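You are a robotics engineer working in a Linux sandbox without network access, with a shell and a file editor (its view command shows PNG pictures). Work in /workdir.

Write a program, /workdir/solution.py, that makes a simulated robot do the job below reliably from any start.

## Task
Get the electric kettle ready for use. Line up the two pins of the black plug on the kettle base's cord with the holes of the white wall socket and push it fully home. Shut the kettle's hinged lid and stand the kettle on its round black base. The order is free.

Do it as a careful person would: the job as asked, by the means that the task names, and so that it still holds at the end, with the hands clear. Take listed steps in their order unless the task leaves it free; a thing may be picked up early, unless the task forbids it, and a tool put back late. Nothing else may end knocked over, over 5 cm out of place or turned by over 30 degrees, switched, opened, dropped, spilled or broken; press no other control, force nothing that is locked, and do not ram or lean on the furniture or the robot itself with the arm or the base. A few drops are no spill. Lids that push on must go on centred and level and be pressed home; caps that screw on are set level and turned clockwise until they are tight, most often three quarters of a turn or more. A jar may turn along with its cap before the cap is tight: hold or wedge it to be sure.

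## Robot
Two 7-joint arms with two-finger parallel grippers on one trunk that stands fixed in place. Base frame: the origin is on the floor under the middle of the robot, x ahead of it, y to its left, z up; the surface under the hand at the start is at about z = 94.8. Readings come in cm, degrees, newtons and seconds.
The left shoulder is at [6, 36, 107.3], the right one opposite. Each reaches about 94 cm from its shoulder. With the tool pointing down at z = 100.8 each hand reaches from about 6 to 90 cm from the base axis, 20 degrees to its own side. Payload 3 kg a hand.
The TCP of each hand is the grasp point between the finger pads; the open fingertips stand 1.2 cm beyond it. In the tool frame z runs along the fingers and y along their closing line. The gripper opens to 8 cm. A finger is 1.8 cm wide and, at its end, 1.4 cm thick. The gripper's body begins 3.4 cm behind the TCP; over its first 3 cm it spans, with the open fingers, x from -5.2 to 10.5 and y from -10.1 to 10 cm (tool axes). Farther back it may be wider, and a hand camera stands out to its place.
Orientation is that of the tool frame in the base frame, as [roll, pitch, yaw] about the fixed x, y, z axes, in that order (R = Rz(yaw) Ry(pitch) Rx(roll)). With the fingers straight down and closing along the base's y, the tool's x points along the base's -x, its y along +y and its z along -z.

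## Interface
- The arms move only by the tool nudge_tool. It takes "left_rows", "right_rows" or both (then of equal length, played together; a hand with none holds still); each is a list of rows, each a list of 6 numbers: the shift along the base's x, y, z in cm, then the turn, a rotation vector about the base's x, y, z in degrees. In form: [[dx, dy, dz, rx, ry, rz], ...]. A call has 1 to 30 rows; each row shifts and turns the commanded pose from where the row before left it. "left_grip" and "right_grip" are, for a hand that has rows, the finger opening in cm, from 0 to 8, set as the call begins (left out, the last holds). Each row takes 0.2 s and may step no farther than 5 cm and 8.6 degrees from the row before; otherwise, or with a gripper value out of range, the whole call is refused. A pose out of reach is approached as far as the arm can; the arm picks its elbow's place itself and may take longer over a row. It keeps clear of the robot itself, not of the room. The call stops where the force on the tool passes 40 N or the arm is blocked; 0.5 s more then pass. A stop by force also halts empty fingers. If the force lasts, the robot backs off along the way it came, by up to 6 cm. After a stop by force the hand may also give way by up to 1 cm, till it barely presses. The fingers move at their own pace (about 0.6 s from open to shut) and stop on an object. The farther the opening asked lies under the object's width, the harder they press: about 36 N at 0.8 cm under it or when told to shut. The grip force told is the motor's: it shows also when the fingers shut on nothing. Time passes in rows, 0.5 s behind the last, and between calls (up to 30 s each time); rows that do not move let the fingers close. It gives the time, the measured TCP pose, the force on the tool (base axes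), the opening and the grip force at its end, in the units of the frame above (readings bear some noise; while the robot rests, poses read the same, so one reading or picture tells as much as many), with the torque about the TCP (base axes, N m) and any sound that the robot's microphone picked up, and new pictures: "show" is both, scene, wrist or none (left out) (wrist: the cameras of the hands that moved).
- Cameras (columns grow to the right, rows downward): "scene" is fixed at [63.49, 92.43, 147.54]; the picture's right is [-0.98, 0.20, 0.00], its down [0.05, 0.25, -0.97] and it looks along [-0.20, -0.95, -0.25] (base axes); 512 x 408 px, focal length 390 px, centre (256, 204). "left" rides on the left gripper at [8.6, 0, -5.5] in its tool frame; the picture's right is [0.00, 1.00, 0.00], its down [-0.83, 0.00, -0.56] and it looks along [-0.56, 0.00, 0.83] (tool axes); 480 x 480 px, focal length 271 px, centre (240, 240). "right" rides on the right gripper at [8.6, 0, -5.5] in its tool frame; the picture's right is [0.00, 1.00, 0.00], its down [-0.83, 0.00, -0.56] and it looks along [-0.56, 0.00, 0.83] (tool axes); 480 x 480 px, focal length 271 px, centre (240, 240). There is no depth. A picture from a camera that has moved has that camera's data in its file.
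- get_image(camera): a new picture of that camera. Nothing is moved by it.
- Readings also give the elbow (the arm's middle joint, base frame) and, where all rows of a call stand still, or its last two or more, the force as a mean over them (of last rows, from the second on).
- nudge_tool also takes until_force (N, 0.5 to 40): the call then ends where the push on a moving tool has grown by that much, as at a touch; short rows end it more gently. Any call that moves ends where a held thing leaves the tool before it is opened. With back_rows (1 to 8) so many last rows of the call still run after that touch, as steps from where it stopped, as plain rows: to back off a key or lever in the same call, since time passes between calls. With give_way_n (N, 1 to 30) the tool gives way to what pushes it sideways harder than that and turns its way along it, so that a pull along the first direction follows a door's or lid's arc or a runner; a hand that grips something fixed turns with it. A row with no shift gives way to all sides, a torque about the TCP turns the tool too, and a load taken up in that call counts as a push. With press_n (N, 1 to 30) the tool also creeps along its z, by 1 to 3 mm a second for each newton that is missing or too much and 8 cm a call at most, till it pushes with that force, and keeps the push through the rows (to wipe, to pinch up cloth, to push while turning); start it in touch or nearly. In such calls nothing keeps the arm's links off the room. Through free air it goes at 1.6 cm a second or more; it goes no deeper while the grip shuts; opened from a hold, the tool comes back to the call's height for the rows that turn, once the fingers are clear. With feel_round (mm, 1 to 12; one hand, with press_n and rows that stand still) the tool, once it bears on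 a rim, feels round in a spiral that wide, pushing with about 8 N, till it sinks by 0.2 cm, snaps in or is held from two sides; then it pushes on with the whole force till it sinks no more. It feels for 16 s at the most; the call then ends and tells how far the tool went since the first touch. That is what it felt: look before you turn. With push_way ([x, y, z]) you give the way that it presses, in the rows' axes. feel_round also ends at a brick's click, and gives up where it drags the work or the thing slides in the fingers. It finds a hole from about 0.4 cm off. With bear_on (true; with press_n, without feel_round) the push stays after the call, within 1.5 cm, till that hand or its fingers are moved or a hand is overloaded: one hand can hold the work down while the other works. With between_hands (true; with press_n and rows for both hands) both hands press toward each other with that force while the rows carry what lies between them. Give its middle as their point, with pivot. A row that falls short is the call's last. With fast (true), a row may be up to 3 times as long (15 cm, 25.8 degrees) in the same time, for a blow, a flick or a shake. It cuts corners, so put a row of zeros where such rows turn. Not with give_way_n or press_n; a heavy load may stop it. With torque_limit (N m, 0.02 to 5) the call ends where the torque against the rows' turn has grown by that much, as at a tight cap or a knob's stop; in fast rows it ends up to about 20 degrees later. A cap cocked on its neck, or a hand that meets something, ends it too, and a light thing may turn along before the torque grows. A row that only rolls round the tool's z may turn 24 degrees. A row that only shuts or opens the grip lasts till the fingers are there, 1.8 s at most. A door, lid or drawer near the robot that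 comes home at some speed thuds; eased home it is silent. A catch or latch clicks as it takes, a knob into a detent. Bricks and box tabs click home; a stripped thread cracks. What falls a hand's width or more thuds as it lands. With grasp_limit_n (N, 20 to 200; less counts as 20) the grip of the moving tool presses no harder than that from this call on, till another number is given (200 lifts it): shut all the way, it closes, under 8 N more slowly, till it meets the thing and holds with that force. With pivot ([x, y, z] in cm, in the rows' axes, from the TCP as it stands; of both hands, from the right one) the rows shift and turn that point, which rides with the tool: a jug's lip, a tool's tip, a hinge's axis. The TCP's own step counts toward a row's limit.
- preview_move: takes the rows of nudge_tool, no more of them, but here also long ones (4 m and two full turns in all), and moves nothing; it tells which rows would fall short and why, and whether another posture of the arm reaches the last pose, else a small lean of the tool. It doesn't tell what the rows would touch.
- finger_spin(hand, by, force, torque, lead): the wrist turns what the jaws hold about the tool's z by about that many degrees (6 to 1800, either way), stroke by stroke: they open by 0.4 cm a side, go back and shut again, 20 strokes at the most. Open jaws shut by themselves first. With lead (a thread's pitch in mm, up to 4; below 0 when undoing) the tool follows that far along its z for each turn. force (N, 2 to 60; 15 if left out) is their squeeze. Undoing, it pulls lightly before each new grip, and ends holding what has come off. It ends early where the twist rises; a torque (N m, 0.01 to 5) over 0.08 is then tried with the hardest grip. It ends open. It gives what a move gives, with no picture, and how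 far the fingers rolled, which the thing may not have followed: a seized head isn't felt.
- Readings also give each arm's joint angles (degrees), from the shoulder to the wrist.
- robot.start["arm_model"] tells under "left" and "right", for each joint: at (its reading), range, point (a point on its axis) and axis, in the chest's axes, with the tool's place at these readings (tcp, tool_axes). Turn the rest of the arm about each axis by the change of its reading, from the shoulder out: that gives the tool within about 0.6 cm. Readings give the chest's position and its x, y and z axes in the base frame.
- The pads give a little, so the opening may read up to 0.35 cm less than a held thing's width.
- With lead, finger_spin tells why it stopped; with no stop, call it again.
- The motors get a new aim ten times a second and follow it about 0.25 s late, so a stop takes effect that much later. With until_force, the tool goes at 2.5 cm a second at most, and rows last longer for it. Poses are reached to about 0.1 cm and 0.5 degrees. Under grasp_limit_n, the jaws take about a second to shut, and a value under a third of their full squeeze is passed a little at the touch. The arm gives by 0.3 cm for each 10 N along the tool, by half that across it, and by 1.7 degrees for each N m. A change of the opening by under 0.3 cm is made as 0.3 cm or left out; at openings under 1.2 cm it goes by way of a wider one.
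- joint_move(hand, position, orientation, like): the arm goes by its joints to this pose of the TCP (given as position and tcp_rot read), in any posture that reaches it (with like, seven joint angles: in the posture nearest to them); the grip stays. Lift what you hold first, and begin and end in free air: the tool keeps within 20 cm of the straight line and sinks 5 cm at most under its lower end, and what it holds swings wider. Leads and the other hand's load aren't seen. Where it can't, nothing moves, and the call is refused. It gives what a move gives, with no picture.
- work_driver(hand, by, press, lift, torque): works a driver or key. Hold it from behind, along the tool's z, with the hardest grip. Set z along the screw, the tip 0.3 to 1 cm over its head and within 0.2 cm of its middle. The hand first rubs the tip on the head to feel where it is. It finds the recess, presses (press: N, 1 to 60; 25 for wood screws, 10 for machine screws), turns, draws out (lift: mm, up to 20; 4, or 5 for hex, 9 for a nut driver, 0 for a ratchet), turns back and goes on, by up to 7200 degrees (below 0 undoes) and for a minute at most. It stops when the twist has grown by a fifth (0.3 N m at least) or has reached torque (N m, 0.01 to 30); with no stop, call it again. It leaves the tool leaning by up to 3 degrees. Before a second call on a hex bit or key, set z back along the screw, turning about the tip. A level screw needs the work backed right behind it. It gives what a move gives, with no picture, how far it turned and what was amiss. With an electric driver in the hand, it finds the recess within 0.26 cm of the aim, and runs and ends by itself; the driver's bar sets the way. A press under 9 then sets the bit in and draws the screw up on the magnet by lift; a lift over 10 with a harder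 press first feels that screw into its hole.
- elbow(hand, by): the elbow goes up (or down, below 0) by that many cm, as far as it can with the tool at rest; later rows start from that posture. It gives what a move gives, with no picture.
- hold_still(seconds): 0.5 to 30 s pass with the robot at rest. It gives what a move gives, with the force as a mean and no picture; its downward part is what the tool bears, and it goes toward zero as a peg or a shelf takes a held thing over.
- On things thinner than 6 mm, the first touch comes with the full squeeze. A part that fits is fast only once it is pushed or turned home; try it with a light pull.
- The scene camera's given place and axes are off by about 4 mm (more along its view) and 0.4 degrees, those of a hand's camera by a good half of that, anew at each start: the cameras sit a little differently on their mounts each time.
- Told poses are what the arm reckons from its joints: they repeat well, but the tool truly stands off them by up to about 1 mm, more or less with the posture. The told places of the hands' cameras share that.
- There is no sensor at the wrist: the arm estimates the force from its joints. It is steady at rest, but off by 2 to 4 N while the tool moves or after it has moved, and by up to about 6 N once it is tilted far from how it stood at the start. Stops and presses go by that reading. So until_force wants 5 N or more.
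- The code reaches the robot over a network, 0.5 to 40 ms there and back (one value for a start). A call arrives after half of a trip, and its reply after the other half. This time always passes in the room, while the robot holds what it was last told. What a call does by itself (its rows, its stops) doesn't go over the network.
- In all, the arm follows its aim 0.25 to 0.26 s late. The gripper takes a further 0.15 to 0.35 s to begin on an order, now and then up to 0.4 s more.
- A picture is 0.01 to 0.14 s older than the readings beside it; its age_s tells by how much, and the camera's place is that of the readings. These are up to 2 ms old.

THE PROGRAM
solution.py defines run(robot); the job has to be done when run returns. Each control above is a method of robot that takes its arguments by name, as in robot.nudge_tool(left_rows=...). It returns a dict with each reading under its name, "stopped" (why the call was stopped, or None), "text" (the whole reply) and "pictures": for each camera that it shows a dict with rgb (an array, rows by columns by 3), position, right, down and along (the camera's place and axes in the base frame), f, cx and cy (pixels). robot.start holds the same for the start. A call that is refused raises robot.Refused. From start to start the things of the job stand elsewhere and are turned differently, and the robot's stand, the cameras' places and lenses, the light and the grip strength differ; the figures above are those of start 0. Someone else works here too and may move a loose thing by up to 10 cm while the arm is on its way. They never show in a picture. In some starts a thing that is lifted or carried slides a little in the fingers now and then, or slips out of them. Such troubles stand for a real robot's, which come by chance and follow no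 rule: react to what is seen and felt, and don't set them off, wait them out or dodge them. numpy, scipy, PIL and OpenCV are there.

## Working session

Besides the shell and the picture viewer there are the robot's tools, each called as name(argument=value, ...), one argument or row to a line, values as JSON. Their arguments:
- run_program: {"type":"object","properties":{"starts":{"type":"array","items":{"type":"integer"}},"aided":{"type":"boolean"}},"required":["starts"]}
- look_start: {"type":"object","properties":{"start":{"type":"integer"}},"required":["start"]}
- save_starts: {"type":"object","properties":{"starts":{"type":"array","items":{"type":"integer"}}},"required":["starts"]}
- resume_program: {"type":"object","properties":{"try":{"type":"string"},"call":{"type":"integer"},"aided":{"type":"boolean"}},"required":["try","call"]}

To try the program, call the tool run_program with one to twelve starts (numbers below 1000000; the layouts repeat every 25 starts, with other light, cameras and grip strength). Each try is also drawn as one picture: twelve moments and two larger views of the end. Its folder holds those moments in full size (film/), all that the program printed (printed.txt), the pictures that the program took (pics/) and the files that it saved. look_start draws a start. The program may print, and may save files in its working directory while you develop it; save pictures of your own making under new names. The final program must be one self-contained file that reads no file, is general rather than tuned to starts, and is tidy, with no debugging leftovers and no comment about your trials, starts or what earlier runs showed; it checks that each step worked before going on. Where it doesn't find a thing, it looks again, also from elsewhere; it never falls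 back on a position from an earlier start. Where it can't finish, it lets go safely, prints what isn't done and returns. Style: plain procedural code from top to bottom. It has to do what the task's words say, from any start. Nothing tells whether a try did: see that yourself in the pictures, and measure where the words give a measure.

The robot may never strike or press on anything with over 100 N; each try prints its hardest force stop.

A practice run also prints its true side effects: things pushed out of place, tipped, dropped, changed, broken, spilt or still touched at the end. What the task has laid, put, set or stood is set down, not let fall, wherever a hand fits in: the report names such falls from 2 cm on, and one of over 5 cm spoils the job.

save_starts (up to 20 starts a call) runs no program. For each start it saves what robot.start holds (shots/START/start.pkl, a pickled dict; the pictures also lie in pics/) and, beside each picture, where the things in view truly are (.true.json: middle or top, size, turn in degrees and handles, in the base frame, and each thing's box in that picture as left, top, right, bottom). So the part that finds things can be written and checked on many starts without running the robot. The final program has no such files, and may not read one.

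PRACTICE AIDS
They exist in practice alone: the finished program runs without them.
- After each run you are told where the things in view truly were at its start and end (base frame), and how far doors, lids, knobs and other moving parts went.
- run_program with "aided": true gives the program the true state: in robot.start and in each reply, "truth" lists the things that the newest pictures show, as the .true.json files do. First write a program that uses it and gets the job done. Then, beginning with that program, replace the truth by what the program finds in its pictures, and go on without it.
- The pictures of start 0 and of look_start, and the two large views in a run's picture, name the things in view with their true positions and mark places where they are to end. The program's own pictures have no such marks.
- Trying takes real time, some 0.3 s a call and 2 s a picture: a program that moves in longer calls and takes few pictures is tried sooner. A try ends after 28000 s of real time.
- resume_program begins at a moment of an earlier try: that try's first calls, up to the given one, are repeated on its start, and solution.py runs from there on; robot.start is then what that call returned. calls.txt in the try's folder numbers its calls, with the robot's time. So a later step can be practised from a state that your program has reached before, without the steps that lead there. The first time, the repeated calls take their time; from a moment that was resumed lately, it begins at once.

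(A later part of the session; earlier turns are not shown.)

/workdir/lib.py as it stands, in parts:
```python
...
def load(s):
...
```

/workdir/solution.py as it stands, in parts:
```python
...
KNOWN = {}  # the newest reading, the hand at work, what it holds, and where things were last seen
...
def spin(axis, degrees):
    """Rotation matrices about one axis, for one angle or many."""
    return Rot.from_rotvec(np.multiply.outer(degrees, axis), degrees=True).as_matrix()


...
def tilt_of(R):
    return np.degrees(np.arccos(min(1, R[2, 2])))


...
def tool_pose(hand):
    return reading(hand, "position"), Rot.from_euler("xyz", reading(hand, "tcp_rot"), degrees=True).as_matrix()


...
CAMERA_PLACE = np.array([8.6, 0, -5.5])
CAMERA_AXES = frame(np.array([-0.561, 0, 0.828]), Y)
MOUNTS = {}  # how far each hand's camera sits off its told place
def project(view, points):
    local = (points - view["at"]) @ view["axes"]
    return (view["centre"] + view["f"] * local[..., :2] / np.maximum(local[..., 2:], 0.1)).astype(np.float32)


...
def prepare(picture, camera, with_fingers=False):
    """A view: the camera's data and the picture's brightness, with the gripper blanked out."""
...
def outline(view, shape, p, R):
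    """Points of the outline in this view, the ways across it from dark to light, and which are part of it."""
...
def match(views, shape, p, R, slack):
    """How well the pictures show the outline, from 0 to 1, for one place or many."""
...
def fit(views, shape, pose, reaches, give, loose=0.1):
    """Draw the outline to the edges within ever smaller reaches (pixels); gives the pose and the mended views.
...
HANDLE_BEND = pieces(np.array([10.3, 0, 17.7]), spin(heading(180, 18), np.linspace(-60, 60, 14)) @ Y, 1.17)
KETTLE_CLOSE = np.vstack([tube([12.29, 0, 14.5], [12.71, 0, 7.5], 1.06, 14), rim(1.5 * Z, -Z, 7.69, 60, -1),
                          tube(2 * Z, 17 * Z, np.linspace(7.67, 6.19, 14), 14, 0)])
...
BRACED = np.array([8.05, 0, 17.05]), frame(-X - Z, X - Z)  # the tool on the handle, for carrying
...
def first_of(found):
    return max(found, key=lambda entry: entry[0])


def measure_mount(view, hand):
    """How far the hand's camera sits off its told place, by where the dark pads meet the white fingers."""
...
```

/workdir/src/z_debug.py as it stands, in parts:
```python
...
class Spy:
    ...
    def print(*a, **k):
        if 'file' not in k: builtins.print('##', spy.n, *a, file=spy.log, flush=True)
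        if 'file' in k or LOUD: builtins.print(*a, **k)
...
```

run_program(
  starts=[800,801,803,804,805,806,808,809,810,812,815,818],
)

```text
start 800: the program ran to its end; ended at 442 s after 259 calls; force stops 0; side effects: none; picture: runs/055_start800/film.png
truly, at the start (base frame, cm): kettle plug middle [77.6, -12.7, 96.9], turned -76.0 degrees; wall socket middle [95.2, -16.5, 103.6], turned -90.0 degrees; kettle lid middle [27.4, 22.7, 120.4], turned to 82.0 degrees (shut 0.0, open 82.0); kettle middle [28.8, 21.0, 104.6], turned 129.0 degrees; kettle base top [78.8, -33.0, 98.3], turned 56.0 degrees; breaded croquette middle [55.7, 18.0, 96.2]; breaded croquette middle [56.6, 12.7, 96.2]; steel pan middle [56.5, 10.0, 96.8], turned -90.0 degrees; kettle switch middle [34.8, 29.0, 97.0], turned to 0.0 degrees (shut 0.0, open 14.0)
truly, at the end (base frame, cm): kettle plug middle [93.8, -16.5, 103.6], turned -90.0 degrees; wall socket middle [95.2, -16.5, 103.6], turned -90.0 degrees; kettle lid middle [81.4, -34.5, 118.1], turned to -0.0 degrees (shut 0.0, open 82.0); kettle middle [78.7, -34.9, 108.0], turned -170.0 degrees; kettle switch middle [74.6, -25.8, 100.4], turned to 0.0 degrees (shut 0.0, open 14.0); teacup middle [102.0, -22.0, 113.1], turned -40.0 degrees; light switch rocker middle [93.4, -42.0, 134.3], turned to 7.0 degrees (shut -7.0, open 7.0); teacup middle [102.0, -9.5, 113.1], turned -50.0 degrees; dish cloth middle [58.2, -22.2, 94.9], its own corners [[47.8, -11.3, 95.1], [47.2, -32.0, 94.9], [68.1, -32.7, 94.9], [68.6, -12.0, 94.9]], 100% lying open; kitchen scale middle [80.0, -30.0, 95.7], turned -90.0 degrees; kettle base cord middle [90.3, -20.4, 97.4]; kitchen scale tare button middle [71.4,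 -35.5, 96.7], slid to -0.0 (shut 0.0, open 0.2); kettle base middle [81.5, -34.5, 97.7], turned 6.0 degrees; breaded croquette middle [56.5, 2.0, 96.2]; teacup middle [102.0, 3.0, 113.1], turned -60.0 degrees; breaded croquette middle [57.4, 7.4, 96.2]
truly, parts that move: kettle lid turns from 0 (shut) to 82 (open) degrees: 82 at the start, -0 to 82 on the way, -0 at the end; kettle switch turns from 0 (shut) to 14 (open) degrees: 0 at the start, 0 to 0 on the way, 0 at the end; soap pump slides from 0 (shut) to 14 (open) mm: -0 at the start, -0 to -0 on the way, -0 at the end; light switch rocker turns from -7 (shut) to 7 (open) degrees: 7 at the start, 7 to 7 on the way, 7 at the end; kitchen scale tare button slides from 0 (shut) to 2 (open) mm: -0 at the start, -0 to -0 on the way, -0 at the end

start 801: the program ran to its end; ended at 530 s after 318 calls; force stops 0; side effects: none; picture: runs/055_start801/film.png
truly, at the start (base frame, cm): kettle plug middle [75.2, -21.3, 96.9], turned -63.0 degrees; wall socket middle [95.2, -21.5, 103.6], turned -90.0 degrees; kettle lid middle [33.6, 15.2, 120.4], turned to 81.8 degrees (shut 0.0, open 82.0); kettle middle [32.5, 13.3, 104.6], turned 58.0 degrees; kettle base top [83.8, -5.9, 96.5], turned -169.0 degrees; kettle switch middle [42.0, 10.3, 97.0], turned to 0.0 degrees (shut 0.0, open 14.0); breaded croquette middle [55.7, 13.0, 96.2]; side plate middle [56.5, 30.0, 95.8], turned -90.0 degrees; breaded croquette middle [56.6, 7.6, 96.2]; measuring jug middle [74.5, 24.0, 102.0], turned -90.0 degrees
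truly, at the end (base frame, cm): kettle plug middle [93.7, -21.5, 103.6], turned -90.0 degrees; wall socket middle [95.2, -21.5, 103.6], turned -90.0 degrees; kettle lid middle [85.7, -4.0, 116.3], turned to -0.0 degrees (shut 0.0, open 82.0); kettle middle [83.0, -4.5, 106.2], turned -170.0 degrees; light switch rocker middle [93.3, -47.0, 134.3], turned to 7.0 degrees (shut -7.0, open 7.0); teacup middle [102.0, -27.0, 113.1], turned -40.0 degrees; kitchen scale tare button middle [71.4, -40.5, 96.7], slid to -0.0 (shut 0.0, open 0.2); kitchen scale middle [80.0, -35.0, 95.7], turned -90.0 degrees; dish cloth middle [58.2, -27.2, 94.9], its own corners [[47.8, -16.4, 95.1], [47.2, -37.0, 94.9], [68.1, -37.7, 94.9], [68.6, -17.0, 94.9]], 100% lying open; teacup middle [102.0, -14.5, 113.1], turned -50.0 degrees; kettle base cord middle [87.7, -18.8, 96.4]; teacup middle [102.0, -2.0, 113.1], turned -60.0 degrees; kettle base middle [86.0, -3.8, 95.9], turned -145.0 degrees; breaded croquette middle [56.5, -3.0, 96.2]; tumbler middle [113.0, -20.0, 114.6], turned -90.0 degrees; noodle bowl middle [56.5, 50.0, 98.7], turned -90.0 degrees
truly, parts that move: kettle lid turns from 0 (shut) to 82 (open) degrees: 81.8 at the start, -0 to 81.8 on the way, -0 at the end; kettle switch turns from 0 (shut) to 14 (open) degrees: 0 at the start, 0 to 0 on the way, 0 at the end; soap pump slides from 0 (shut) to 14 (open) mm: -0 at the start, -0 to -0 on the way, -0 at the end; kitchen scale tare button slides from 0 (shut) to 2 (open) mm: -0 at the start, -0 to -0 on the way, -0 at the end; light switch rocker turns from -7 (shut) to 7 (open) degrees: 7 at the start, 7 to 7 on the way, 7 at the end

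start 803: the program ran to its end; ended at 324 s after 196 calls; force stops 0; side effects: none; picture: runs/055_start803/film.png
truly, at the start (base frame, cm): kettle plug middle [78.3, -20.5, 96.9], turned -68.0 degrees; wall socket middle [95.2, -21.5, 103.6], turned -90.0 degrees; kettle lid middle [27.5, -1.1, 120.4], turned to 81.8 degrees (shut 0.0, open 82.0); kettle middle [27.2, 1.1, 104.6], turned -84.0 degrees; kettle base top [85.9, -4.9, 96.5], turned -169.0 degrees; dish cloth middle [58.2, -27.2, 94.9], its own corners [[47.8, -16.3, 95.1], [47.2, -37.0, 94.9], [68.1, -37.7, 94.9], [68.6, -17.0, 94.9]], 100% lying open
truly, at the end (base frame, cm): kettle plug middle [93.8, -21.5, 103.6], turned -90.0 degrees; wall socket middle [95.2, -21.5, 103.6], turned -90.0 degrees; kettle lid middle [85.6, -5.2, 116.3], turned to -0.0 degrees (shut 0.0, open 82.0); kettle middle [82.8, -5.6, 106.2], turned -170.0 degrees; dish cloth middle [58.2, -27.2, 94.9], its own corners [[47.8, -16.3, 95.1], [47.2, -37.0, 94.9], [68.1, -37.7, 94.9], [68.6, -17.0, 94.9]], 100% lying open; kitchen scale middle [80.0, -35.0, 95.7], turned -90.0 degrees; kettle base cord middle [87.7, -19.6, 96.4]; teacup middle [102.0, -27.0, 113.1], turned -40.0 degrees; teacup middle [102.0, -14.5, 113.1], turned -50.0 degrees; breaded croquette middle [56.5, -3.0, 96.2]; kettle base middle [86.0, -5.0, 95.9], turned -144.0 degrees; kettle switch middle [78.7, 3.4, 98.6], turned to 0.0 degrees (shut 0.0, open 14.0); breaded croquette middle [57.4, 2.4, 96.2]; teacup middle [102.0, -2.0, 113.1], turned -60.0 degrees; steel pan middle [56.5, 5.0, 96.8], turned -90.0 degrees
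truly, parts that move: kettle lid turns from 0 (shut) to 82 (open) degrees: 81.8 at the start, -0 to 81.8 on the way, -0 at the end; kettle switch turns from 0 (shut) to 14 (open) degrees: 0 at the start, 0 to 0 on the way, 0 at the end; light switch rocker turns from -7 (shut) to 7 (open) degrees: 7 at the start, 7 to 7 on the way, 7 at the end; kitchen scale tare button slides from 0 (shut) to 2 (open) mm: -0 at the start, -0 to -0 on the way, -0 at the end

start 804: the program ran to its end; ended at 331 s after 193 calls; force stops 0; side effects: none; picture: runs/055_start804/film.png
truly, at the start (base frame, cm): kettle plug middle [70.0, -6.6, 96.9], turned -18.0 degrees; wall socket middle [95.2, -21.5, 103.6], turned -90.0 degrees; kettle lid middle [28.4, 4.8, 120.4], turned to 81.8 degrees (shut 0.0, open 82.0); kettle middle [28.1, 7.0, 104.6], turned -83.0 degrees; kettle base top [84.4, -4.6, 96.5], turned 178.0 degrees; breaded croquette middle [56.5, -3.0, 96.2]
truly, at the end (base frame, cm): kettle plug middle [93.8, -21.5, 103.6], turned -90.0 degrees; wall socket middle [95.2, -21.5, 103.6], turned -90.0 degrees; kettle lid middle [85.8, -10.4, 116.3], turned to -0.0 degrees (shut 0.0, open 82.0); kettle middle [83.0, -10.8, 106.2], turned -170.0 degrees; light switch rocker middle [93.4, -47.0, 134.3], turned to 7.0 degrees (shut -7.0, open 7.0); teacup middle [102.0, -27.0, 113.1], turned -40.0 degrees; teacup middle [102.0, -14.5, 113.1], turned -50.0 degrees; kitchen scale middle [80.0, -35.0, 95.7], turned -90.0 degrees; dish cloth middle [58.2, -27.2, 94.9], its own corners [[47.8, -16.3, 95.1], [47.2, -37.0, 94.9], [68.1, -37.7, 94.9], [68.6, -17.0, 94.9]], 100% lying open; kettle switch middle [78.9, -1.8, 98.6], turned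 to 0.0 degrees (shut 0.0, open 14.0); kitchen scale tare button middle [71.4, -40.5, 96.7], slid to -0.0 (shut 0.0, open 0.2); kettle base middle [86.0, -10.5, 95.9], turned -106.0 degrees; kettle base cord middle [92.7, -22.4, 96.6]; teacup middle [102.0, -2.0, 113.1], turned -60.0 degrees; breaded croquette middle [56.5, -3.0, 96.2]; breaded croquette middle [57.4, 2.4, 96.2]
truly, parts that move: kettle lid turns from 0 (shut) to 82 (open) degrees: 81.8 at the start, -0 to 81.8 on the way, -0 at the end; kettle switch turns from 0 (shut) to 14 (open) degrees: 0 at the start, 0 to 0 on the way, 0 at the end; light switch rocker turns from -7 (shut) to 7 (open) degrees: 7 at the start, 7 to 7 on the way, 7 at the end; kitchen scale tare button slides from 0 (shut) to 2 (open) mm: -0 at the start, -0 to -0 on the way, -0 at the end

start 805: the program ran to its end; ended at 324 s after 189 calls; force stops 0; side effects: none; picture: runs/055_start805/film.png
truly, at the start (base frame, cm): kettle plug middle [77.4, -16.7, 96.9], turned 13.0 degrees; wall socket middle [95.2, -16.5, 103.6], turned -90.0 degrees; kettle lid middle [50.0, -5.7, 114.7], turned to -0.0 degrees (shut 0.0, open 82.0); kettle middle [47.7, -7.2, 104.6], turned -149.0 degrees; kettle base top [85.9, -2.6, 96.5], turned -169.0 degrees; kettle switch middle [40.7, -0.2, 97.0], turned to 0.0 degrees (shut 0.0, open 14.0); breaded croquette middle [58.9, 9.1, 96.2]; steel pan middle [58.6, 14.7, 96.8], turned -94.0 degrees; breaded croquette middle [60.6, 14.7, 96.2]; breaded croquette middle [60.8, 19.5, 96.2]; breaded croquette middle [59.9, 24.0, 96.8]
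truly, at the end (base frame, cm): kettle plug middle [93.8, -16.5, 103.6], turned -90.0 degrees; wall socket middle [95.2, -16.5, 103.6], turned -90.0 degrees; kettle lid middle [84.8, -3.6, 116.3], turned to -0.0 degrees (shut 0.0, open 82.0); kettle middle [82.0, -4.0, 106.2], turned -170.0 degrees; light switch rocker middle [93.4, -42.0, 134.3], turned to 7.0 degrees (shut -7.0, open 7.0); teacup middle [102.0, -22.0, 113.1], turned -40.0 degrees; kitchen scale tare button middle [71.4, -35.5, 96.7], slid to -0.0 (shut 0.0, open 0.2); kitchen scale middle [80.0, -30.0, 95.7], turned -90.0 degrees; kettle base cord middle [86.4, -15.6, 97.0]; dish cloth middle [59.2, -20.2, 94.9], its own corners [[51.6, -7.3, 95.1], [46.1, -26.9, 94.9], [66.1, -32.8, 94.9], [71.7, -12.8, 94.9]], 100% lying open; teacup middle [102.0, -9.5, 113.1], turned -50.0 degrees; kettle base middle [84.9, -3.0, 95.9], turned -153.0 degrees; kettle switch middle [78.1, 5.1, 98.6], turned to 0.0 degrees (shut 0.0, open 14.0); teacup middle [102.0, 3.0, 113.1], turned -60.0 degrees; noodle bowl middle [56.5, 55.0, 98.7], turned -90.0 degrees; tumbler middle [113.0, -15.0, 114.6], turned -90.0 degrees
truly, parts that move: kettle lid turns from 0 (shut) to 82 (open) degrees: -0 at the start, -0 to -0 on the way, -0 at the end; kettle switch turns from 0 (shut) to 14 (open) degrees: 0 at the start, 0 to 0 on the way, 0 at the end; soap pump slides from 0 (shut) to 14 (open) mm: -0 at the start, -0 to -0 on the way, -0 at the end; kitchen scale tare button slides from 0 (shut) to 2 (open) mm: -0 at the start, -0 to -0 on the way, -0 at the end; light switch rocker turns from -7 (shut) to 7 (open) degrees: 7 at the start, 7 to 7 on the way, 7 at the end

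start 806: the program ran to its end; ended at 418 s after 258 calls; force stops 0; side effects: none; picture: runs/055_start806/film.png
truly, at the start (base frame, cm): kettle plug middle [76.6, -21.6, 96.9], turned 90.0 degrees; wall socket middle [95.2, -21.5, 103.6], turned -90.0 degrees; kettle lid middle [29.7, 5.2, 120.4], turned to 81.8 degrees (shut 0.0, open 82.0); kettle middle [28.8, 3.2, 104.6], turned 65.0 degrees; kettle base top [78.0, -5.2, 96.5], turned -90.0 degrees; breaded croquette middle [55.7, 13.0, 96.2]; breaded croquette middle [56.6, 7.6, 96.2]; measuring jug middle [74.5, 24.0, 102.0], turned -90.0 degrees; dish cloth middle [58.2, -27.2, 94.9], its own corners [[47.8, -16.4, 95.1], [47.2, -37.0, 94.9], [68.1, -37.7, 94.9], [68.6, -17.0, 94.9]], 100% lying open; steel pan middle [56.5, 5.0, 96.8], turned -90.0 degrees; side plate middle [56.5, 30.0, 95.8], turned -90.0 degrees; breaded croquette middle [57.4, 2.4, 96.2]; light switch rocker middle [93.3, -47.0, 134.3], turned to 7.0 degrees (shut -7.0, open 7.0)
truly, at the end (base frame, cm): kettle plug middle [93.8, -21.5, 103.6], turned -91.0 degrees; wall socket middle [95.2, -21.5, 103.6], turned -90.0 degrees; kettle lid middle [79.9, -5.7, 116.3], turned to -0.0 degrees (shut 0.0, open 82.0); kettle middle [77.1, -6.1, 106.2], turned -170.0 degrees; kitchen scale tare button middle [71.4, -40.5, 96.7], slid to -0.0 (shut 0.0, open 0.2); dish cloth middle [58.2, -27.2, 94.9], its own corners [[47.8, -16.4, 95.1], [47.2, -37.0, 94.9], [68.1, -37.7, 94.9], [68.6, -17.0, 94.9]], 100% lying open; kitchen scale middle [80.0, -35.0, 95.7], turned -90.0 degrees; light switch rocker middle [93.3, -47.0, 134.3], turned to 7.0 degrees (shut -7.0, open 7.0); teacup middle [102.0, -27.0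, 113.1], turned -40.0 degrees; kettle base cord middle [91.6, -15.9, 97.5]; teacup middle [102.0, -14.5, 113.1], turned -50.0 degrees; kettle base middle [79.8, -5.4, 95.9], turned -75.0 degrees; breaded croquette middle [56.5, -3.0, 96.2]; kettle switch middle [73.1, 3.0, 98.6], turned to 0.0 degrees (shut 0.0, open 14.0); breaded croquette middle [57.4, 2.4, 96.2]; teacup middle [102.0, -2.0, 113.1], turned -60.0 degrees
truly, parts that move: kettle lid turns from 0 (shut) to 82 (open) degrees: 81.8 at the start, -0 to 81.8 on the way, -0 at the end; light switch rocker turns from -7 (shut) to 7 (open) degrees: 7 at the start, 7 to 7 on the way, 7 at the end; kettle switch turns from 0 (shut) to 14 (open) degrees: 0 at the start, 0 to 0 on the way, 0 at the end; soap pump slides from 0 (shut) to 14 (open) mm: -0 at the start, -0 to -0 on the way, -0 at the end; kitchen scale tare button slides from 0 (shut) to 2 (open) mm: -0 at the start, -0 to -0 on the way, -0 at the end

start 808: the program ran to its end; ended at 369 s after 228 calls; force stops 0; side effects: none; picture: runs/055_start808/film.png
truly, at the start (base frame, cm): kettle plug middle [80.5, -21.0, 96.9], turned -103.0 degrees; wall socket middle [95.2, -21.5, 103.6], turned -90.0 degrees; kettle lid middle [30.1, 12.8, 120.4], turned to 81.8 degrees (shut 0.0, open 82.0); kettle middle [31.6, 11.2, 104.6], turned 131.0 degrees; kettle base top [78.0, -5.2, 96.5], turned -90.0 degrees; kettle switch middle [37.3, 19.3, 97.0], turned to 0.0 degrees (shut 0.0, open 14.0); breaded croquette middle [55.7, 13.0, 96.2]
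truly, at the end (base frame, cm): kettle plug middle [93.8, -21.5, 103.6], turned -89.0 degrees; wall socket middle [95.2, -21.5, 103.6], turned -90.0 degrees; kettle lid middle [80.1, -4.3, 116.3], turned to -0.0 degrees (shut 0.0, open 82.0); kettle middle [77.3, -4.7, 106.2], turned -170.0 degrees; dish cloth middle [58.2, -27.2, 94.9], its own corners [[47.8, -16.4, 95.1], [47.2, -37.0, 94.9], [68.1, -37.7, 94.9], [68.6, -17.0, 94.9]], 100% lying open; kitchen scale middle [80.0, -35.0, 95.7], turned -90.0 degrees; teacup middle [102.0, -27.0, 113.1], turned -40.0 degrees; teacup middle [102.0, -14.5, 113.1], turned -50.0 degrees; kettle base cord middle [91.5, -15.1, 96.6]; kettle base middle [80.1, -3.9, 95.9], turned -66.0 degrees; breaded croquette middle [56.5, -3.0, 96.2]; kettle switch middle [73.3, 4.4, 98.6], turned to 0.0 degrees (shut 0.0, open 14.0); breaded croquette middle [57.4, 2.4, 96.2]; teacup middle [102.0, -2.0, 113.1], turned -60.0 degrees; steel pan middle [56.5, 5.0, 96.8], turned -90.0 degrees; noodle bowl middle [56.5, 50.0, 98.7], turned -90.0 degrees
truly, parts that move: kettle lid turns from 0 (shut) to 82 (open) degrees: 81.8 at the start, -0 to 81.8 on the way, -0 at the end; kettle switch turns from 0 (shut) to 14 (open) degrees: 0 at the start, 0 to 0 on the way, 0 at the end; kitchen scale tare button slides from 0 (shut) to 2 (open) mm: -0 at the start, -0 to -0 on the way, -0 at the end

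start 809: the program ran to its end; ended at 391 s after 240 calls; force stops 0; side effects: none; picture: runs/055_start809/film.png
truly, at the start (base frame, cm): kettle plug middle [76.9, -16.8, 96.8], turned -43.0 degrees; wall socket middle [95.2, -16.5, 103.6], turned -90.0 degrees; kettle lid middle [35.2, 13.2, 114.7], turned to -0.0 degrees (shut 0.0, open 82.0); kettle middle [34.7, 16.0, 104.6], turned 101.0 degrees; kettle base top [85.9, -1.9, 96.5], turned -169.0 degrees; kettle switch middle [43.7, 20.2, 97.0], turned to 0.0 degrees (shut 0.0, open 14.0); breaded croquette middle [55.7, 18.0, 96.2]; measuring jug middle [74.5, 29.0, 102.0], turned -90.0 degrees; side plate middle [56.5, 35.0, 95.8], turned -90.0 degrees; breaded croquette middle [56.6, 12.7, 96.2]; steel pan middle [56.5, 10.0, 96.8], turned -90.0 degrees; breaded croquette middle [57.4, 7.4, 96.2]
truly, at the end (base frame, cm): kettle plug middle [93.8, -16.5, 103.6], turned -91.0 degrees; wall socket middle [95.2, -16.5, 103.6], turned -90.0 degrees; kettle lid middle [85.7, -2.0, 116.3], turned to -0.0 degrees (shut 0.0, open 82.0); kettle middle [83.0, -2.4, 106.2], turned -170.0 degrees; kitchen scale tare button middle [71.4, -35.5, 96.7], slid to -0.0 (shut 0.0, open 0.2); kitchen scale middle [80.0, -30.0, 95.7], turned -90.0 degrees; dish cloth middle [58.2, -22.2, 94.9], its own corners [[47.8, -11.3, 95.1], [47.2, -32.0, 94.9], [68.1, -32.7, 94.9], [68.6, -12.0, 94.9]], 100% lying open; teacup middle [102.0, -22.0, 113.1], turned -40.0 degrees; kettle base cord middle [87.1, -15.4, 96.9]; teacup middle [102.0, -9.5, 113.1], turned -50.0 degrees; kettle base middle [86.0, -1.7, 95.9], turned -150.0 degrees; breaded croquette middle [56.5, 2.0, 96.2]; kettle switch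 middle [78.9, 6.7, 98.6], turned to 0.0 degrees (shut 0.0, open 14.0); breaded croquette middle [57.4, 7.4, 96.2]; teacup middle [102.0, 3.0, 113.1], turned -60.0 degrees
truly, parts that move: kettle lid turns from 0 (shut) to 82 (open) degrees: -0 at the start, -0 to -0 on the way, -0 at the end; kettle switch turns from 0 (shut) to 14 (open) degrees: 0 at the start, 0 to 0 on the way, 0 at the end; light switch rocker turns from -7 (shut) to 7 (open) degrees: 7 at the start, 7 to 7 on the way, 7 at the end; kitchen scale tare button slides from 0 (shut) to 2 (open) mm: -0 at the start, -0 to -0 on the way, -0 at the end

start 810: the program ran to its end; ended at 369 s after 225 calls; force stops 0; side effects: none; picture: runs/055_start810/film.png
truly, at the start (base frame, cm): kettle plug middle [81.5, -22.5, 96.9], turned 143.0 degrees; wall socket middle [95.2, -21.5, 103.6], turned -90.0 degrees; kettle lid middle [27.7, -4.0, 120.4], turned to 81.8 degrees (shut 0.0, open 82.0); kettle middle [29.6, -3.0, 104.6], turned -152.0 degrees; kettle base top [78.0, -5.2, 96.5], turned -90.0 degrees
truly, at the end (base frame, cm): kettle plug middle [93.8, -21.5, 103.6], turned -90.0 degrees; wall socket middle [95.2, -21.5, 103.6], turned -90.0 degrees; kettle lid middle [77.6, -7.8, 116.3], turned to -0.0 degrees (shut 0.0, open 82.0); kettle middle [74.9, -8.2, 106.2], turned -170.0 degrees; kitchen scale tare button middle [71.4, -40.5, 96.7], slid to -0.0 (shut 0.0, open 0.2); dish cloth middle [58.2, -27.2, 94.9], its own corners [[47.8, -16.3, 95.1], [47.2, -37.0, 94.9], [68.1, -37.7, 94.9], [68.6, -17.0, 94.9]], 100% lying open; kitchen scale middle [80.0, -35.0, 95.7], turned -90.0 degrees; teacup middle [102.0, -27.0, 113.1], turned -40.0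 degrees; kettle base cord middle [89.9, -18.0, 97.4]; kettle base middle [77.8, -7.6, 95.9], turned -83.0 degrees; teacup middle [102.0, -14.5, 113.1], turned -50.0 degrees; kettle switch middle [70.8, 0.8, 98.6], turned to 0.0 degrees (shut 0.0, open 14.0); breaded croquette middle [56.5, -3.0, 96.2]; breaded croquette middle [57.4, 2.4, 96.2]; teacup middle [102.0, -2.0, 113.1], turned -60.0 degrees; steel pan middle [56.5, 5.0, 96.8], turned -90.0 degrees
truly, parts that move: kettle lid turns from 0 (shut) to 82 (open) degrees: 81.8 at the start, -0 to 81.8 on the way, -0 at the end; kettle switch turns from 0 (shut) to 14 (open) degrees: 0 at the start, 0 to 0 on the way, 0 at the end; soap pump slides from 0 (shut) to 14 (open) mm: -0 at the start, -0 to -0 on the way, -0 at the end; kitchen scale tare button slides from 0 (shut) to 2 (open) mm: -0 at the start, -0 to -0 on the way, -0 at the end

start 812: the program ran to its end; ended at 339 s after 209 calls; force stops 0; side effects: none; picture: runs/055_start812/film.png
truly, at the start (base frame, cm): kettle plug middle [81.0, -19.5, 96.9], turned -171.0 degrees; wall socket middle [95.2, -21.5, 103.6], turned -90.0 degrees; kettle lid middle [31.0, 12.6, 120.4], turned to 81.8 degrees (shut 0.0, open 82.0); kettle middle [29.3, 13.9, 104.6], turned -38.0 degrees; kettle base top [78.0, -5.2, 96.5], turned -90.0 degrees
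truly, at the end (base frame, cm): kettle plug middle [93.7, -21.5, 103.6], turned -89.0 degrees; wall socket middle [95.2, -21.5, 103.6], turned -90.0 degrees; kettle lid middle [79.1, -5.2, 116.3], turned to -0.0 degrees (shut 0.0, open 82.0); kettle middle [76.4, -5.6, 106.2], turned -170.0 degrees; dish cloth middle [58.2, -27.2, 94.9], its own corners [[47.8, -16.4, 95.1], [47.2, -37.0, 94.9], [68.1, -37.7, 94.9], [68.6, -17.0, 94.9]], 100% lying open; kitchen scale middle [80.0, -35.0, 95.7], turned -90.0 degrees; light switch rocker middle [93.3, -47.0, 134.3], turned to 7.0 degrees (shut -7.0, open 7.0); teacup middle [102.0, -27.0, 113.1], turned -40.0 degrees; teacup middle [102.0, -14.5, 113.1], turned -50.0 degrees; kettle base middle [79.5, -5.1, 95.9], turned -78.0 degrees; kettle base cord middle [92.0, -15.5, 97.0]; breaded croquette middle [56.5, -3.0, 96.2]; kettle switch middle [72.3, 3.4, 98.6], turned to 0.0 degrees (shut 0.0, open 14.0); breaded croquette middle [57.4, 2.4, 96.2]; teacup middle [102.0, -2.0, 113.1], turned -60.0 degrees; steel pan middle [56.5, 5.0, 96.8], turned -90.0 degrees
truly, parts that move: kettle lid turns from 0 (shut) to 82 (open) degrees: 81.8 at the start, -0 to 81.8 on the way, -0 at the end; kettle switch turns from 0 (shut) to 14 (open) degrees: 0 at the start, 0 to 0 on the way, 0 at the end; spray bottle trigger turns from 0 (shut) to 20 (open) degrees: -0 at the start, -0 to -0 on the way, -0 at the end; kitchen scale tare button slides from 0 (shut) to 2 (open) mm: -0 at the start, -0 to -0 on the way, -0 at the end; light switch rocker turns from -7 (shut) to 7 (open) degrees: 7 at the start, 7 to 7 on the way, 7 at the end

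start 815: the program ran to its end; ended at 371 s after 230 calls; force stops 0; side effects: none; picture: runs/055_start815/film.png
truly, at the start (base frame, cm): kettle plug middle [74.6, -22.3, 96.9], turned -86.0 degrees; wall socket middle [95.2, -21.5, 103.6], turned -90.0 degrees; kettle lid middle [32.0, 9.0, 120.4], turned to 81.8 degrees (shut 0.0, open 82.0); kettle middle [32.1, 6.8, 104.6], turned 93.0 degrees; kettle base top [82.7, -5.8, 96.5], turned -169.0 degrees; kettle switch middle [41.7, 9.7, 97.0], turned to 0.0 degrees (shut 0.0, open 14.0); breaded croquette middle [55.7, 13.0, 96.2]; breaded croquette middle [56.6, 7.7, 96.2]; steel pan middle [56.5, 5.0, 96.8], turned -90.0 degrees; breaded croquette middle [57.4, 2.4, 96.2]
truly, at the end (base frame, cm): kettle plug middle [93.7, -21.5, 103.6], turned -90.0 degrees; wall socket middle [95.2, -21.5, 103.6], turned -90.0 degrees; kettle lid middle [85.7, -3.3, 116.3], turned to -0.0 degrees (shut 0.0, open 82.0); kettle middle [82.9, -3.8, 106.2], turned -170.0 degrees; teacup middle [102.0, -27.0, 113.1], turned -40.0 degrees; kitchen scale tare button middle [71.4, -40.5, 96.7], slid to -0.0 (shut 0.0, open 0.2); kitchen scale middle [80.0, -35.0, 95.7], turned -90.0 degrees; dish cloth middle [58.2, -27.2, 94.9], its own corners [[47.8, -16.3, 95.1], [47.2, -37.0, 94.9], [68.1, -37.7, 94.9], [68.6, -17.0, 94.9]], 100% lying open; teacup middle [102.0, -14.5, 113.1], turned -50.0 degrees; kettle base cord middle [88.1, -18.5, 96.3]; teacup middle [102.0, -2.0, 113.1], turned -60.0 degrees; kettle base middle [86.0, -3.0, 95.9], turned -139.0 degrees; breaded croquette middle [56.5, -3.0, 96.2]; tumbler middle [113.0, -20.0, 114.6], turned -90.0 degrees
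truly, parts that move: kettle lid turns from 0 (shut) to 82 (open) degrees: 81.8 at the start, -0 to 81.8 on the way, -0 at the end; kettle switch turns from 0 (shut) to 14 (open) degrees: 0 at the start, 0 to 0 on the way, 0 at the end; kitchen scale tare button slides from 0 (shut) to 2 (open) mm: -0 at the start, -0 to -0 on the way, -0 at the end

start 818: the program ran to its end; ended at 314 s after 194 calls; force stops 0; side effects: none; picture: runs/055_start818/film.png
truly, at the start (base frame, cm): kettle plug middle [80.0, -20.9, 96.9], turned -171.0 degrees; wall socket middle [95.2, -21.5, 103.6], turned -90.0 degrees; kettle lid middle [33.5, 4.6, 120.4], turned to 81.8 degrees (shut 0.0, open 82.0); kettle middle [33.7, 6.8, 104.6], turned -96.0 degrees; kettle base top [78.0, -5.2, 96.5], turned -90.0 degrees; dish cloth middle [58.2, -27.2, 94.9], its own corners [[47.8, -16.4, 95.1], [47.2, -37.0, 94.9], [68.1, -37.7, 94.9], [68.6, -17.0, 94.9]], 100% lying open; breaded croquette middle [55.7, 13.0, 96.2]
truly, at the end (base frame, cm): kettle plug middle [93.7, -21.5, 103.6], turned -90.0 degrees; wall socket middle [95.2, -21.5, 103.6], turned -90.0 degrees; kettle lid middle [79.1, -7.9, 116.3], turned to -0.0 degrees (shut 0.0, open 82.0); kettle middle [76.3, -8.4, 106.2], turned -169.0 degrees; kitchen scale tare button middle [71.4, -40.5, 96.7], slid to -0.0 (shut 0.0, open 0.2); dish cloth middle [58.2, -27.2, 94.9], its own corners [[47.8, -16.4, 95.1], [47.2, -37.0, 94.9], [68.1, -37.7, 94.9], [68.6, -17.0, 94.9]], 100% lying open; kitchen scale middle [80.0, -35.0, 95.7], turned -90.0 degrees; teacup middle [102.0, -27.0, 113.1], turned -40.0 degrees; kettle base cord middle [90.0, -17.4, 98.1]; kettle base middle [79.3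, -7.5, 95.9], turned -75.0 degrees; teacup middle [102.0, -14.5, 113.1], turned -50.0 degrees; kettle switch middle [72.1, 0.7, 98.6], turned to 0.0 degrees (shut 0.0, open 14.0); breaded croquette middle [56.5, -3.0, 96.2]; breaded croquette middle [57.4, 2.4, 96.2]; teacup middle [102.0, -2.0, 113.1], turned -60.0 degrees; steel pan middle [56.5, 5.0, 96.8], turned -90.0 degrees
truly, parts that move: kettle lid turns from 0 (shut) to 82 (open) degrees: 81.8 at the start, -0 to 81.8 on the way, -0 at the end; kettle switch turns from 0 (shut) to 14 (open) degrees: 0 at the start, 0 to 0 on the way, 0 at the end; soap pump slides from 0 (shut) to 14 (open) mm: -0 at the start, -0 to -0 on the way, -0 at the end; kitchen scale tare button slides from 0 (shut) to 2 (open) mm: -0 at the start, -0 to -0 on the way, -0 at the end
```

```bash
cd /workdir && for d in runs/055_*; do echo "$d: $(cat $d/printed.txt | head -c 300)"; done; ls runs/055_start801 runs/055_start801/pics | head -40; ls runs/055_start801/pics | wc -l; python - <<'E'
import json,glob
for f in glob.glob('shots/5/pics/*.true.json')+glob.glob('shots/30/pics/*.true.json'):
    for t in json.load(open(f)) if isinstance(json.load(open(f)),list) else json.load(open(f)).get('things',[]):
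        if 'cloth' in t['name']: print(f,t)
E
```

```text
runs/055_start800: 
runs/055_start801: 
runs/055_start803: 
runs/055_start804: 
runs/055_start805: 
runs/055_start806: 
runs/055_start808: 
runs/055_start809: 
runs/055_start810: 
runs/055_start812: 
runs/055_start815: 
runs/055_start818: 
runs/055_start801:
calls.txt
film
film.png
pics
printed.txt
solution.py

runs/055_start801/pics:
000_left.json
000_left.png
000_right.json
000_right.png
000_scene.json
000_scene.png
008_left.json
008_left.png
011_left.json
011_left.png
015_right.json
015_right.png
019_right.json
019_right.png
024_left.json
024_left.png
036_left.json
036_left.png
039_left.json
039_left.png
044_right.json
044_right.png
048_right.json
048_right.png
052_right.json
052_right.png
054_right.json
054_right.png
057_right.json
057_right.png
061_right.json
184
```

View /workdir/runs/055_start801/film.png

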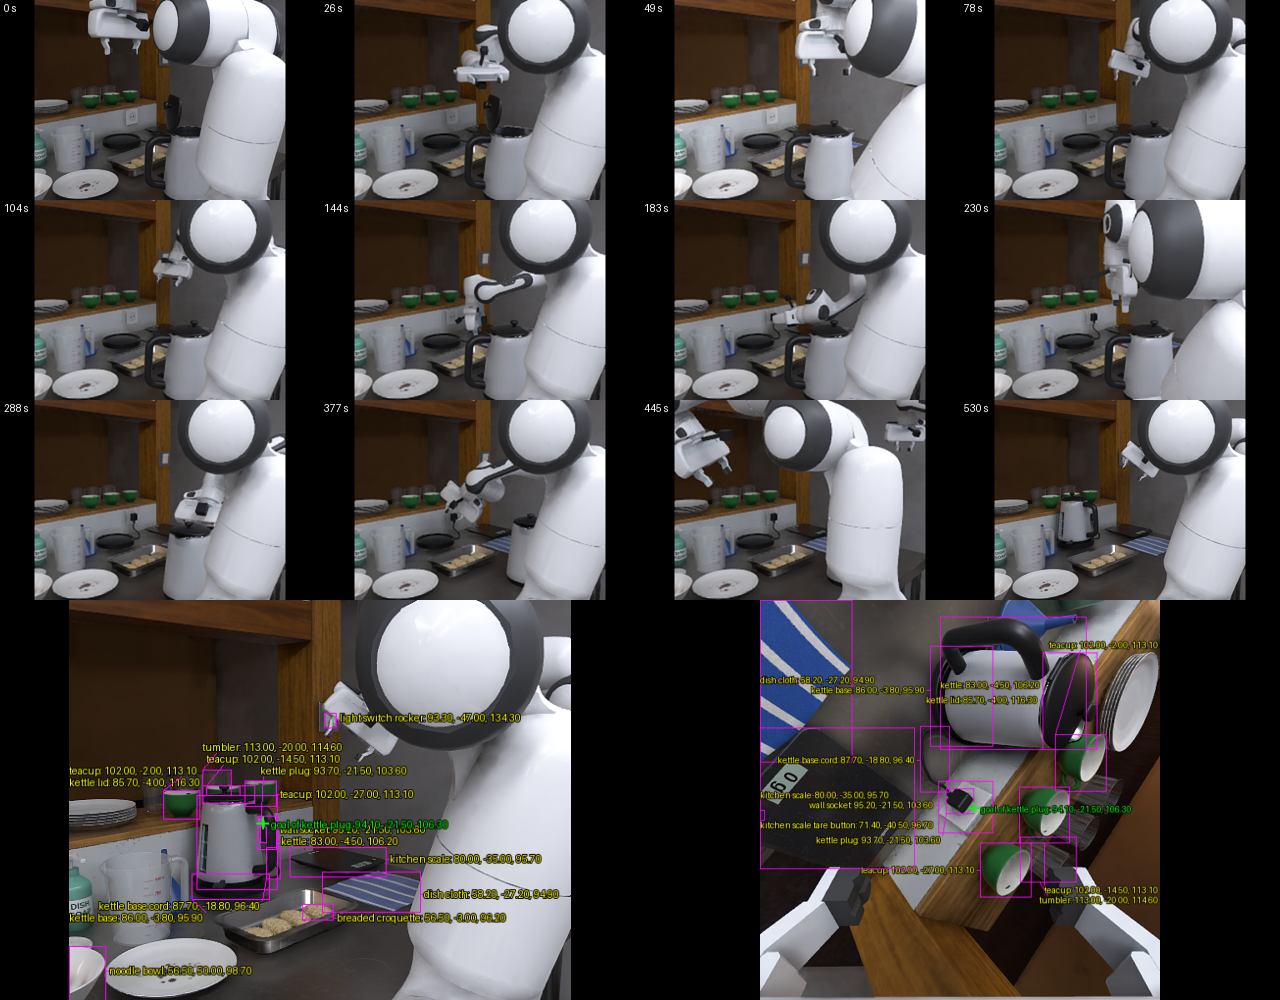

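```bash
cd /workdir && python - <<'E'
import json,glob,numpy as np,cv2
def mont(run,a,b,out,cols=10,s=125):
    fs=[f for f in sorted(glob.glob('runs/%s/pics/*.png'%run)) if a<=int(f.split('/')[-1][:3])<=b]
    ims=[]
    for f in fs:
        im=cv2.resize(cv2.imread(f),(s,s),interpolation=cv2.INTER_AREA); cv2.putText(im,f.split('/')[-1][:5],(2,12),0,.45,(0,255,255),1); ims.append(im)
    while len(ims)%cols: ims.append(0*ims[0])
    cv2.imwrite(out,np.vstack([np.hstack(ims[i:i+cols]) for i in range(0,len(ims),cols)]))
mont('055_start801',170,318,'v/a.png')
for d in sorted(glob.glob('runs/055_*')):
    o=[]
    for f in sorted(glob.glob(d+'/pics/*.json')):
        if 'true' in f: continue
        j=json.load(open(f)); n=int(f.split('/')[-1][:3])
        p=j.get('position')
        if n>60 and p: o.append('%d:%d'%(n,p[0]))
    print(d[-3:],' '.join(o))
E
```

```text
800 62:76 67:60 70:50 72:63 75:70 77:76 80:69 84:63 86:72 90:85 110:84 112:83 115:85 117:84 131:76 133:77 137:76 139:59 141:65 144:70 147:28 150:51 155:28 158:51 163:19 173:62 176:69 178:74 181:28 185:51 189:28 192:51 196:24 225:30 228:54 232:30 236:54 239:38 245:37 248:38 251:38 254:39 257:41 260:43 264:46 267:49 270:54 273:57 276:57 279:61 281:63 288:53 290:63 292:64 295:64 298:58 300:63
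801 61:76 65:60 68:51 70:63 73:71 75:74 78:67 80:61 83:70 87:82 107:84 109:84 112:85 114:84 128:76 130:78 133:77 136:65 138:71 140:77 145:28 147:51 152:28 155:51 158:40 182:28 185:52 191:28 194:52 197:36 203:35 206:36 214:67 217:73 219:79 224:29 227:53 231:29 235:53 240:39 246:37 249:38 250:38 258:67 260:73 262:79 266:28 269:52 274:28 277:52 281:37 283:46 285:-16 287:38 289:56 293:22 296:48 302:40 307:38 310:39 313:39 317:41 320:43 323:45 326:47 329:51 332:57 335:57 339:58 342:65 344:68 350:57 353:67 355:69 358:64 360:58 362:63
803 61:76 65:60 69:51 71:63 74:71 76:77 80:70 84:64 86:73 90:86 110:84 112:84 115:85 117:84 133:76 135:78 137:77 140:67 142:73 144:79 149:24 152:48 157:24 160:48 167:29 172:28 176:30 179:34 182:38 185:41 189:42 192:45 195:47 198:51 202:57 205:57 208:61 211:68 212:68 219:57 222:67 225:69 227:64 229:58 231:63
804 62:61 66:51 68:64 71:71 74:70 76:62 82:56 86:65 90:72 110:85 113:84 115:86 117:85 133:76 135:78 137:77 139:66 142:72 144:77 149:25 152:49 157:25 160:48 166:30 171:29 175:31 178:34 181:37 184:40 187:42 191:44 194:46 197:49 200:54 204:57 207:63 209:68 216:57 219:67 221:69 223:64 225:58 228:63
805 61:70 63:77 66:69 68:63 71:72 75:74 105:83 107:82 114:85 116:84 134:76 136:77 138:79 141:67 144:73 146:78 149:48 153:71 159:48 162:71 168:30 174:35 177:37 180:43 183:46 187:46 190:49 193:54 196:57 200:58 203:67 204:67 211:56 214:66 216:68 218:64 222:58 224:63
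806 63:76 67:61 70:51 72:63 75:71 77:76 80:68 82:62 85:71 88:66 113:85 115:84 117:85 120:84 135:76 137:78 140:77 142:59 144:66 147:71 151:25 155:48 159:25 163:48 166:34 190:26 192:50 197:26 200:50 205:35 211:61 215:67 217:73 221:26 224:50 229:26 232:50 239:39 244:37 247:38 250:39 254:39 257:41 260:43 263:45 266:47 269:52 273:57 276:58 279:62 280:62 287:51 290:61 292:63 294:64 296:58 298:63
808 61:76 65:60 68:51 70:63 73:71 75:79 78:72 80:66 83:75 86:88 106:84 108:84 111:85 113:84 129:76 131:78 134:77 137:59 139:65 141:71 145:31 147:54 151:31 154:54 157:22 187:30 190:54 194:30 198:54 201:39 207:37 210:38 213:38 216:39 219:40 223:42 226:44 229:46 232:49 235:54 239:57 242:58 245:62 246:62 253:51 256:61 258:63 261:64 263:58 266:63
809 67:54 69:59 72:57 74:76 79:60 82:50 85:63 88:70 90:75 92:68 96:62 99:71 103:81 123:84 125:83 128:85 130:84 145:76 147:77 150:76 153:67 155:73 157:79 162:33 164:56 169:33 172:56 176:31 202:30 205:54 211:30 214:53 218:38 223:37 226:38 229:38 233:39 236:41 239:43 242:46 245:49 248:54 252:57 255:58 258:64 260:68 267:57 270:67 272:69 274:64 276:58 279:63
810 63:76 67:60 70:50 72:63 75:70 77:80 80:73 82:67 85:76 89:74 111:84 114:83 116:85 118:84 137:76 139:77 143:76 145:59 147:65 149:71 153:30 156:53 161:30 164:53 171:16 188:30 190:53 196:30 199:53 206:38 211:36 214:37 218:38 221:40 224:42 227:44 230:47 234:51 237:56 240:57 243:59 244:59 251:49 254:59 257:61 259:64 262:58 264:63
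812 61:76 66:60 70:50 72:63 75:70 77:80 80:73 84:67 86:76 90:81 110:84 112:83 115:85 117:84 134:76 137:77 140:77 142:59 145:65 147:71 150:24 154:47 158:24 162:48 166:45 172:40 175:40 179:40 182:40 185:40 187:40 189:40 193:40 195:41 197:41 199:42 201:43 203:44 206:46 208:47 210:49 212:51 214:54 216:57 218:57 221:57 223:58 225:61 226:61 233:50 236:61 239:62 241:64 244:58 246:63
815 62:76 66:60 69:50 71:63 74:70 76:73 79:66 81:60 84:69 88:83 108:84 110:83 113:85 115:84 131:76 134:77 137:77 139:64 141:70 144:75 148:30 151:53 155:30 157:53 161:31 189:30 193:53 198:30 202:53 205:38 211:37 214:37 217:39 220:40 223:42 227:45 230:47 233:51 236:57 240:57 243:58 246:64 248:68 255:57 258:67 261:69 263:64 265:58 268:63
818 63:76 68:61 71:51 73:63 76:71 78:79 81:72 83:66 86:75 90:80 110:85 112:84 115:85 117:84 133:76 136:78 139:77 141:59 144:65 146:71 149:32 152:55 156:32 159:55 165:31 171:32 174:33 178:35 181:37 184:39 187:41 190:43 194:46 197:49 200:54 203:57 207:59 209:62 217:51 220:61 223:62 225:64 228:58 230:63
```

View /workdir/v/a.png

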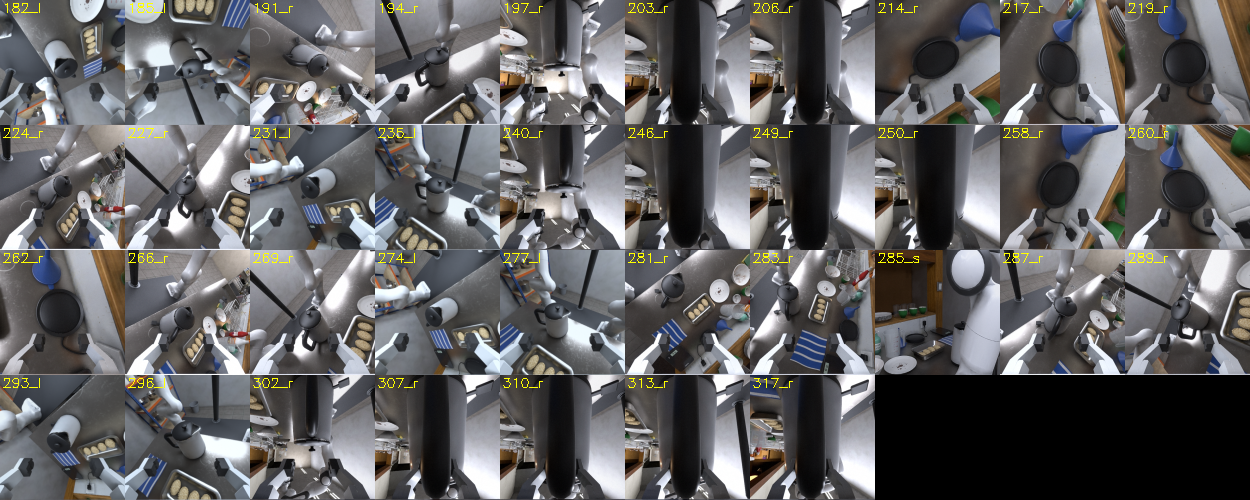

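```bash
cd /workdir && cat runs/055_start801/pics/203_right.json | head -c 600; echo; cat > kg.py <<'E'
import warnings; warnings.simplefilter('ignore')
import json,glob,sys
from solution import *
import solution as M
np.set_printoptions(precision=2,suppress=True)
def pic(run,n,h='right',w=8.0):
    f='runs/%s/pics/%03d_%s'%(run,n,h); j=json.load(open(f+'.json')); j['rgb']=cv2.imread(f+'.png')[...,::-1]
    ax=np.array([j['right'],j['down'],j['along']]).T; R=ax@CAMERA_AXES.T; p=np.array(j['position'])-R@CAMERA_PLACE
    KNOWN['reading']={h+'_position':p,h+'_tcp_rot':Rot.from_matrix(R).as_euler('xyz',degrees=True),h+'_grip_width':w}
    return prepare(j,h,True)
def mount(run):
    MOUNTS.clear(); measure_mount(pic(run,0),'right')
def kg(run,n):
    view=pic(run,n,w=2.4); p,R=tool_pose('right')
    shape, bend = (part - np.pad(BRACED[0], (0, 11)) for part in (KETTLE_CLOSE, HANDLE_BEND))
    hangs = (0, 0, 0.1), (-4, 0, 0.1), (-4, 0, 0.5), (-12, 0, 0.5), (-2, 1.4, 0.3), (0, 2.2, 0.3)
    found = []
    for roll in (0, -10, 10, -20, 20):
        for pitch, sunk, slide in hangs:
            guess = p - sunk * Z, R @ BRACED[1].T @ spin(X, roll) @ spin(Y, pitch)
            pose = fit([view], shape, guess, (30, 20, 14, 10, 7, 5, 3, 3), [slide] * 3 + [5] * 3, 0.001)[0]
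            found.append((match([view], shape, *pose, 0.1) - min(0.12, 0.2 * norm(pose[0] - p)), pose))
    slid = first_of([(score + match([view], bend, *pose, 0.4) / 4, norm(pose[0] - p)) for score, pose in found])[1]
    score, pose = first_of(found)
    parts=[match([view],shape[a:b],*pose,.1) for a,b in ((0,28),(28,88),(88,116))]
    print(n,'score %.2f slid %.2f'%(score,slid),pose[0]-p,'tilt %.1f'%tilt_of(pose[1]),np.array(parts))
    return view,shape,pose
if __name__=='__main__':
    run=sys.argv[1]; mount(run); print(MOUNTS); ims=[]
    for n in map(int,sys.argv[2:]):
        view,shape,pose=kg(run,n); im=cv2.imread('runs/%s/pics/%03d_right.png'%(run,n))
        pt,_,sh=outline(view,shape,*pose)
        for q in project(view,pt[sh]): cv2.circle(im,tuple(q.round().astype(int).tolist()),1,(0,0,255),-1)
        ims.append(im)
    cv2.imwrite('v/a.png',np.hstack(ims[:3]))
E
python kg.py 055_start801 206 249 307 203 246 250 310 313 317 320 323 326 329 332 335 339 342 344
```

```text
{"position": [35.58, -6.87, 112.0], "right": [-0.9653, -0.2612, 0.0037], "down": [-0.0451, 0.1807, 0.9825], "along": [-0.2573, 0.9482, -0.1862], "f": 271.4, "cx": 240.0, "cy": 240.0, "age_s": 0.114}
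{'right': array([ 0.13, -0.08,  0.18])}
206 score 0.67 slid 0.10 [-0.09 -0.02  0.04] tilt 0.6 [0.88 0.71 0.49]
249 score 0.42 slid 0.17 [0.16 0.06 0.  ] tilt 3.6 [0.64 0.   0.43]
307 score 0.69 slid 0.05 [-0.02  0.    0.04] tilt 0.7 [0.82 0.75 0.56]
203 score 0.67 slid 0.11 [-0.1  -0.02  0.04] tilt 0.9 [0.89 0.75 0.48]
246 score 0.54 slid 0.15 [ 0.14  0.04 -0.  ] tilt 10.8 [0.83 0.11 0.51]
250 score 0.38 slid 0.11 [-0.06 -0.09 -0.01] tilt 2.5 [ 0.62 -0.02  0.34]
310 score 0.68 slid 0.05 [-0.02  0.    0.04] tilt 0.4 [0.8  0.73 0.57]
313 score 0.67 slid 0.06 [-0.02  0.    0.05] tilt 0.7 [0.77 0.74 0.57]
317 score 0.64 slid 0.06 [-0.04  0.    0.04] tilt 0.6 [0.78 0.76 0.46]
320 score 0.69 slid 0.05 [-0.02  0.02  0.04] tilt 0.3 [0.83 0.83 0.49]
323 score 0.75 slid 0.11 [-0.05  0.04  0.08] tilt 0.2 [0.88 0.83 0.62]
326 score 0.76 slid 0.10 [-0.04  0.04  0.08] tilt 0.4 [0.91 0.83 0.63]
329 score 0.73 slid 0.11 [-0.02  0.05  0.09] tilt 0.1 [0.92 0.81 0.57]
332 score 0.77 slid 0.09 [0.   0.02 0.09] tilt 0.6 [0.93 0.83 0.64]
335 score 0.71 slid 0.08 [0.   0.02 0.08] tilt 0.1 [0.93 0.79 0.49]
339 score 0.69 slid 0.09 [-0.    0.05  0.08] tilt 0.1 [0.92 0.8  0.46]
342 score 0.71 slid 0.09 [0.   0.05 0.07] tilt 0.1 [0.93 0.79 0.5 ]
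344 score 0.71 slid 0.10 [0.   0.03 0.09] tilt 0.2 [0.93 0.82 0.49]
```

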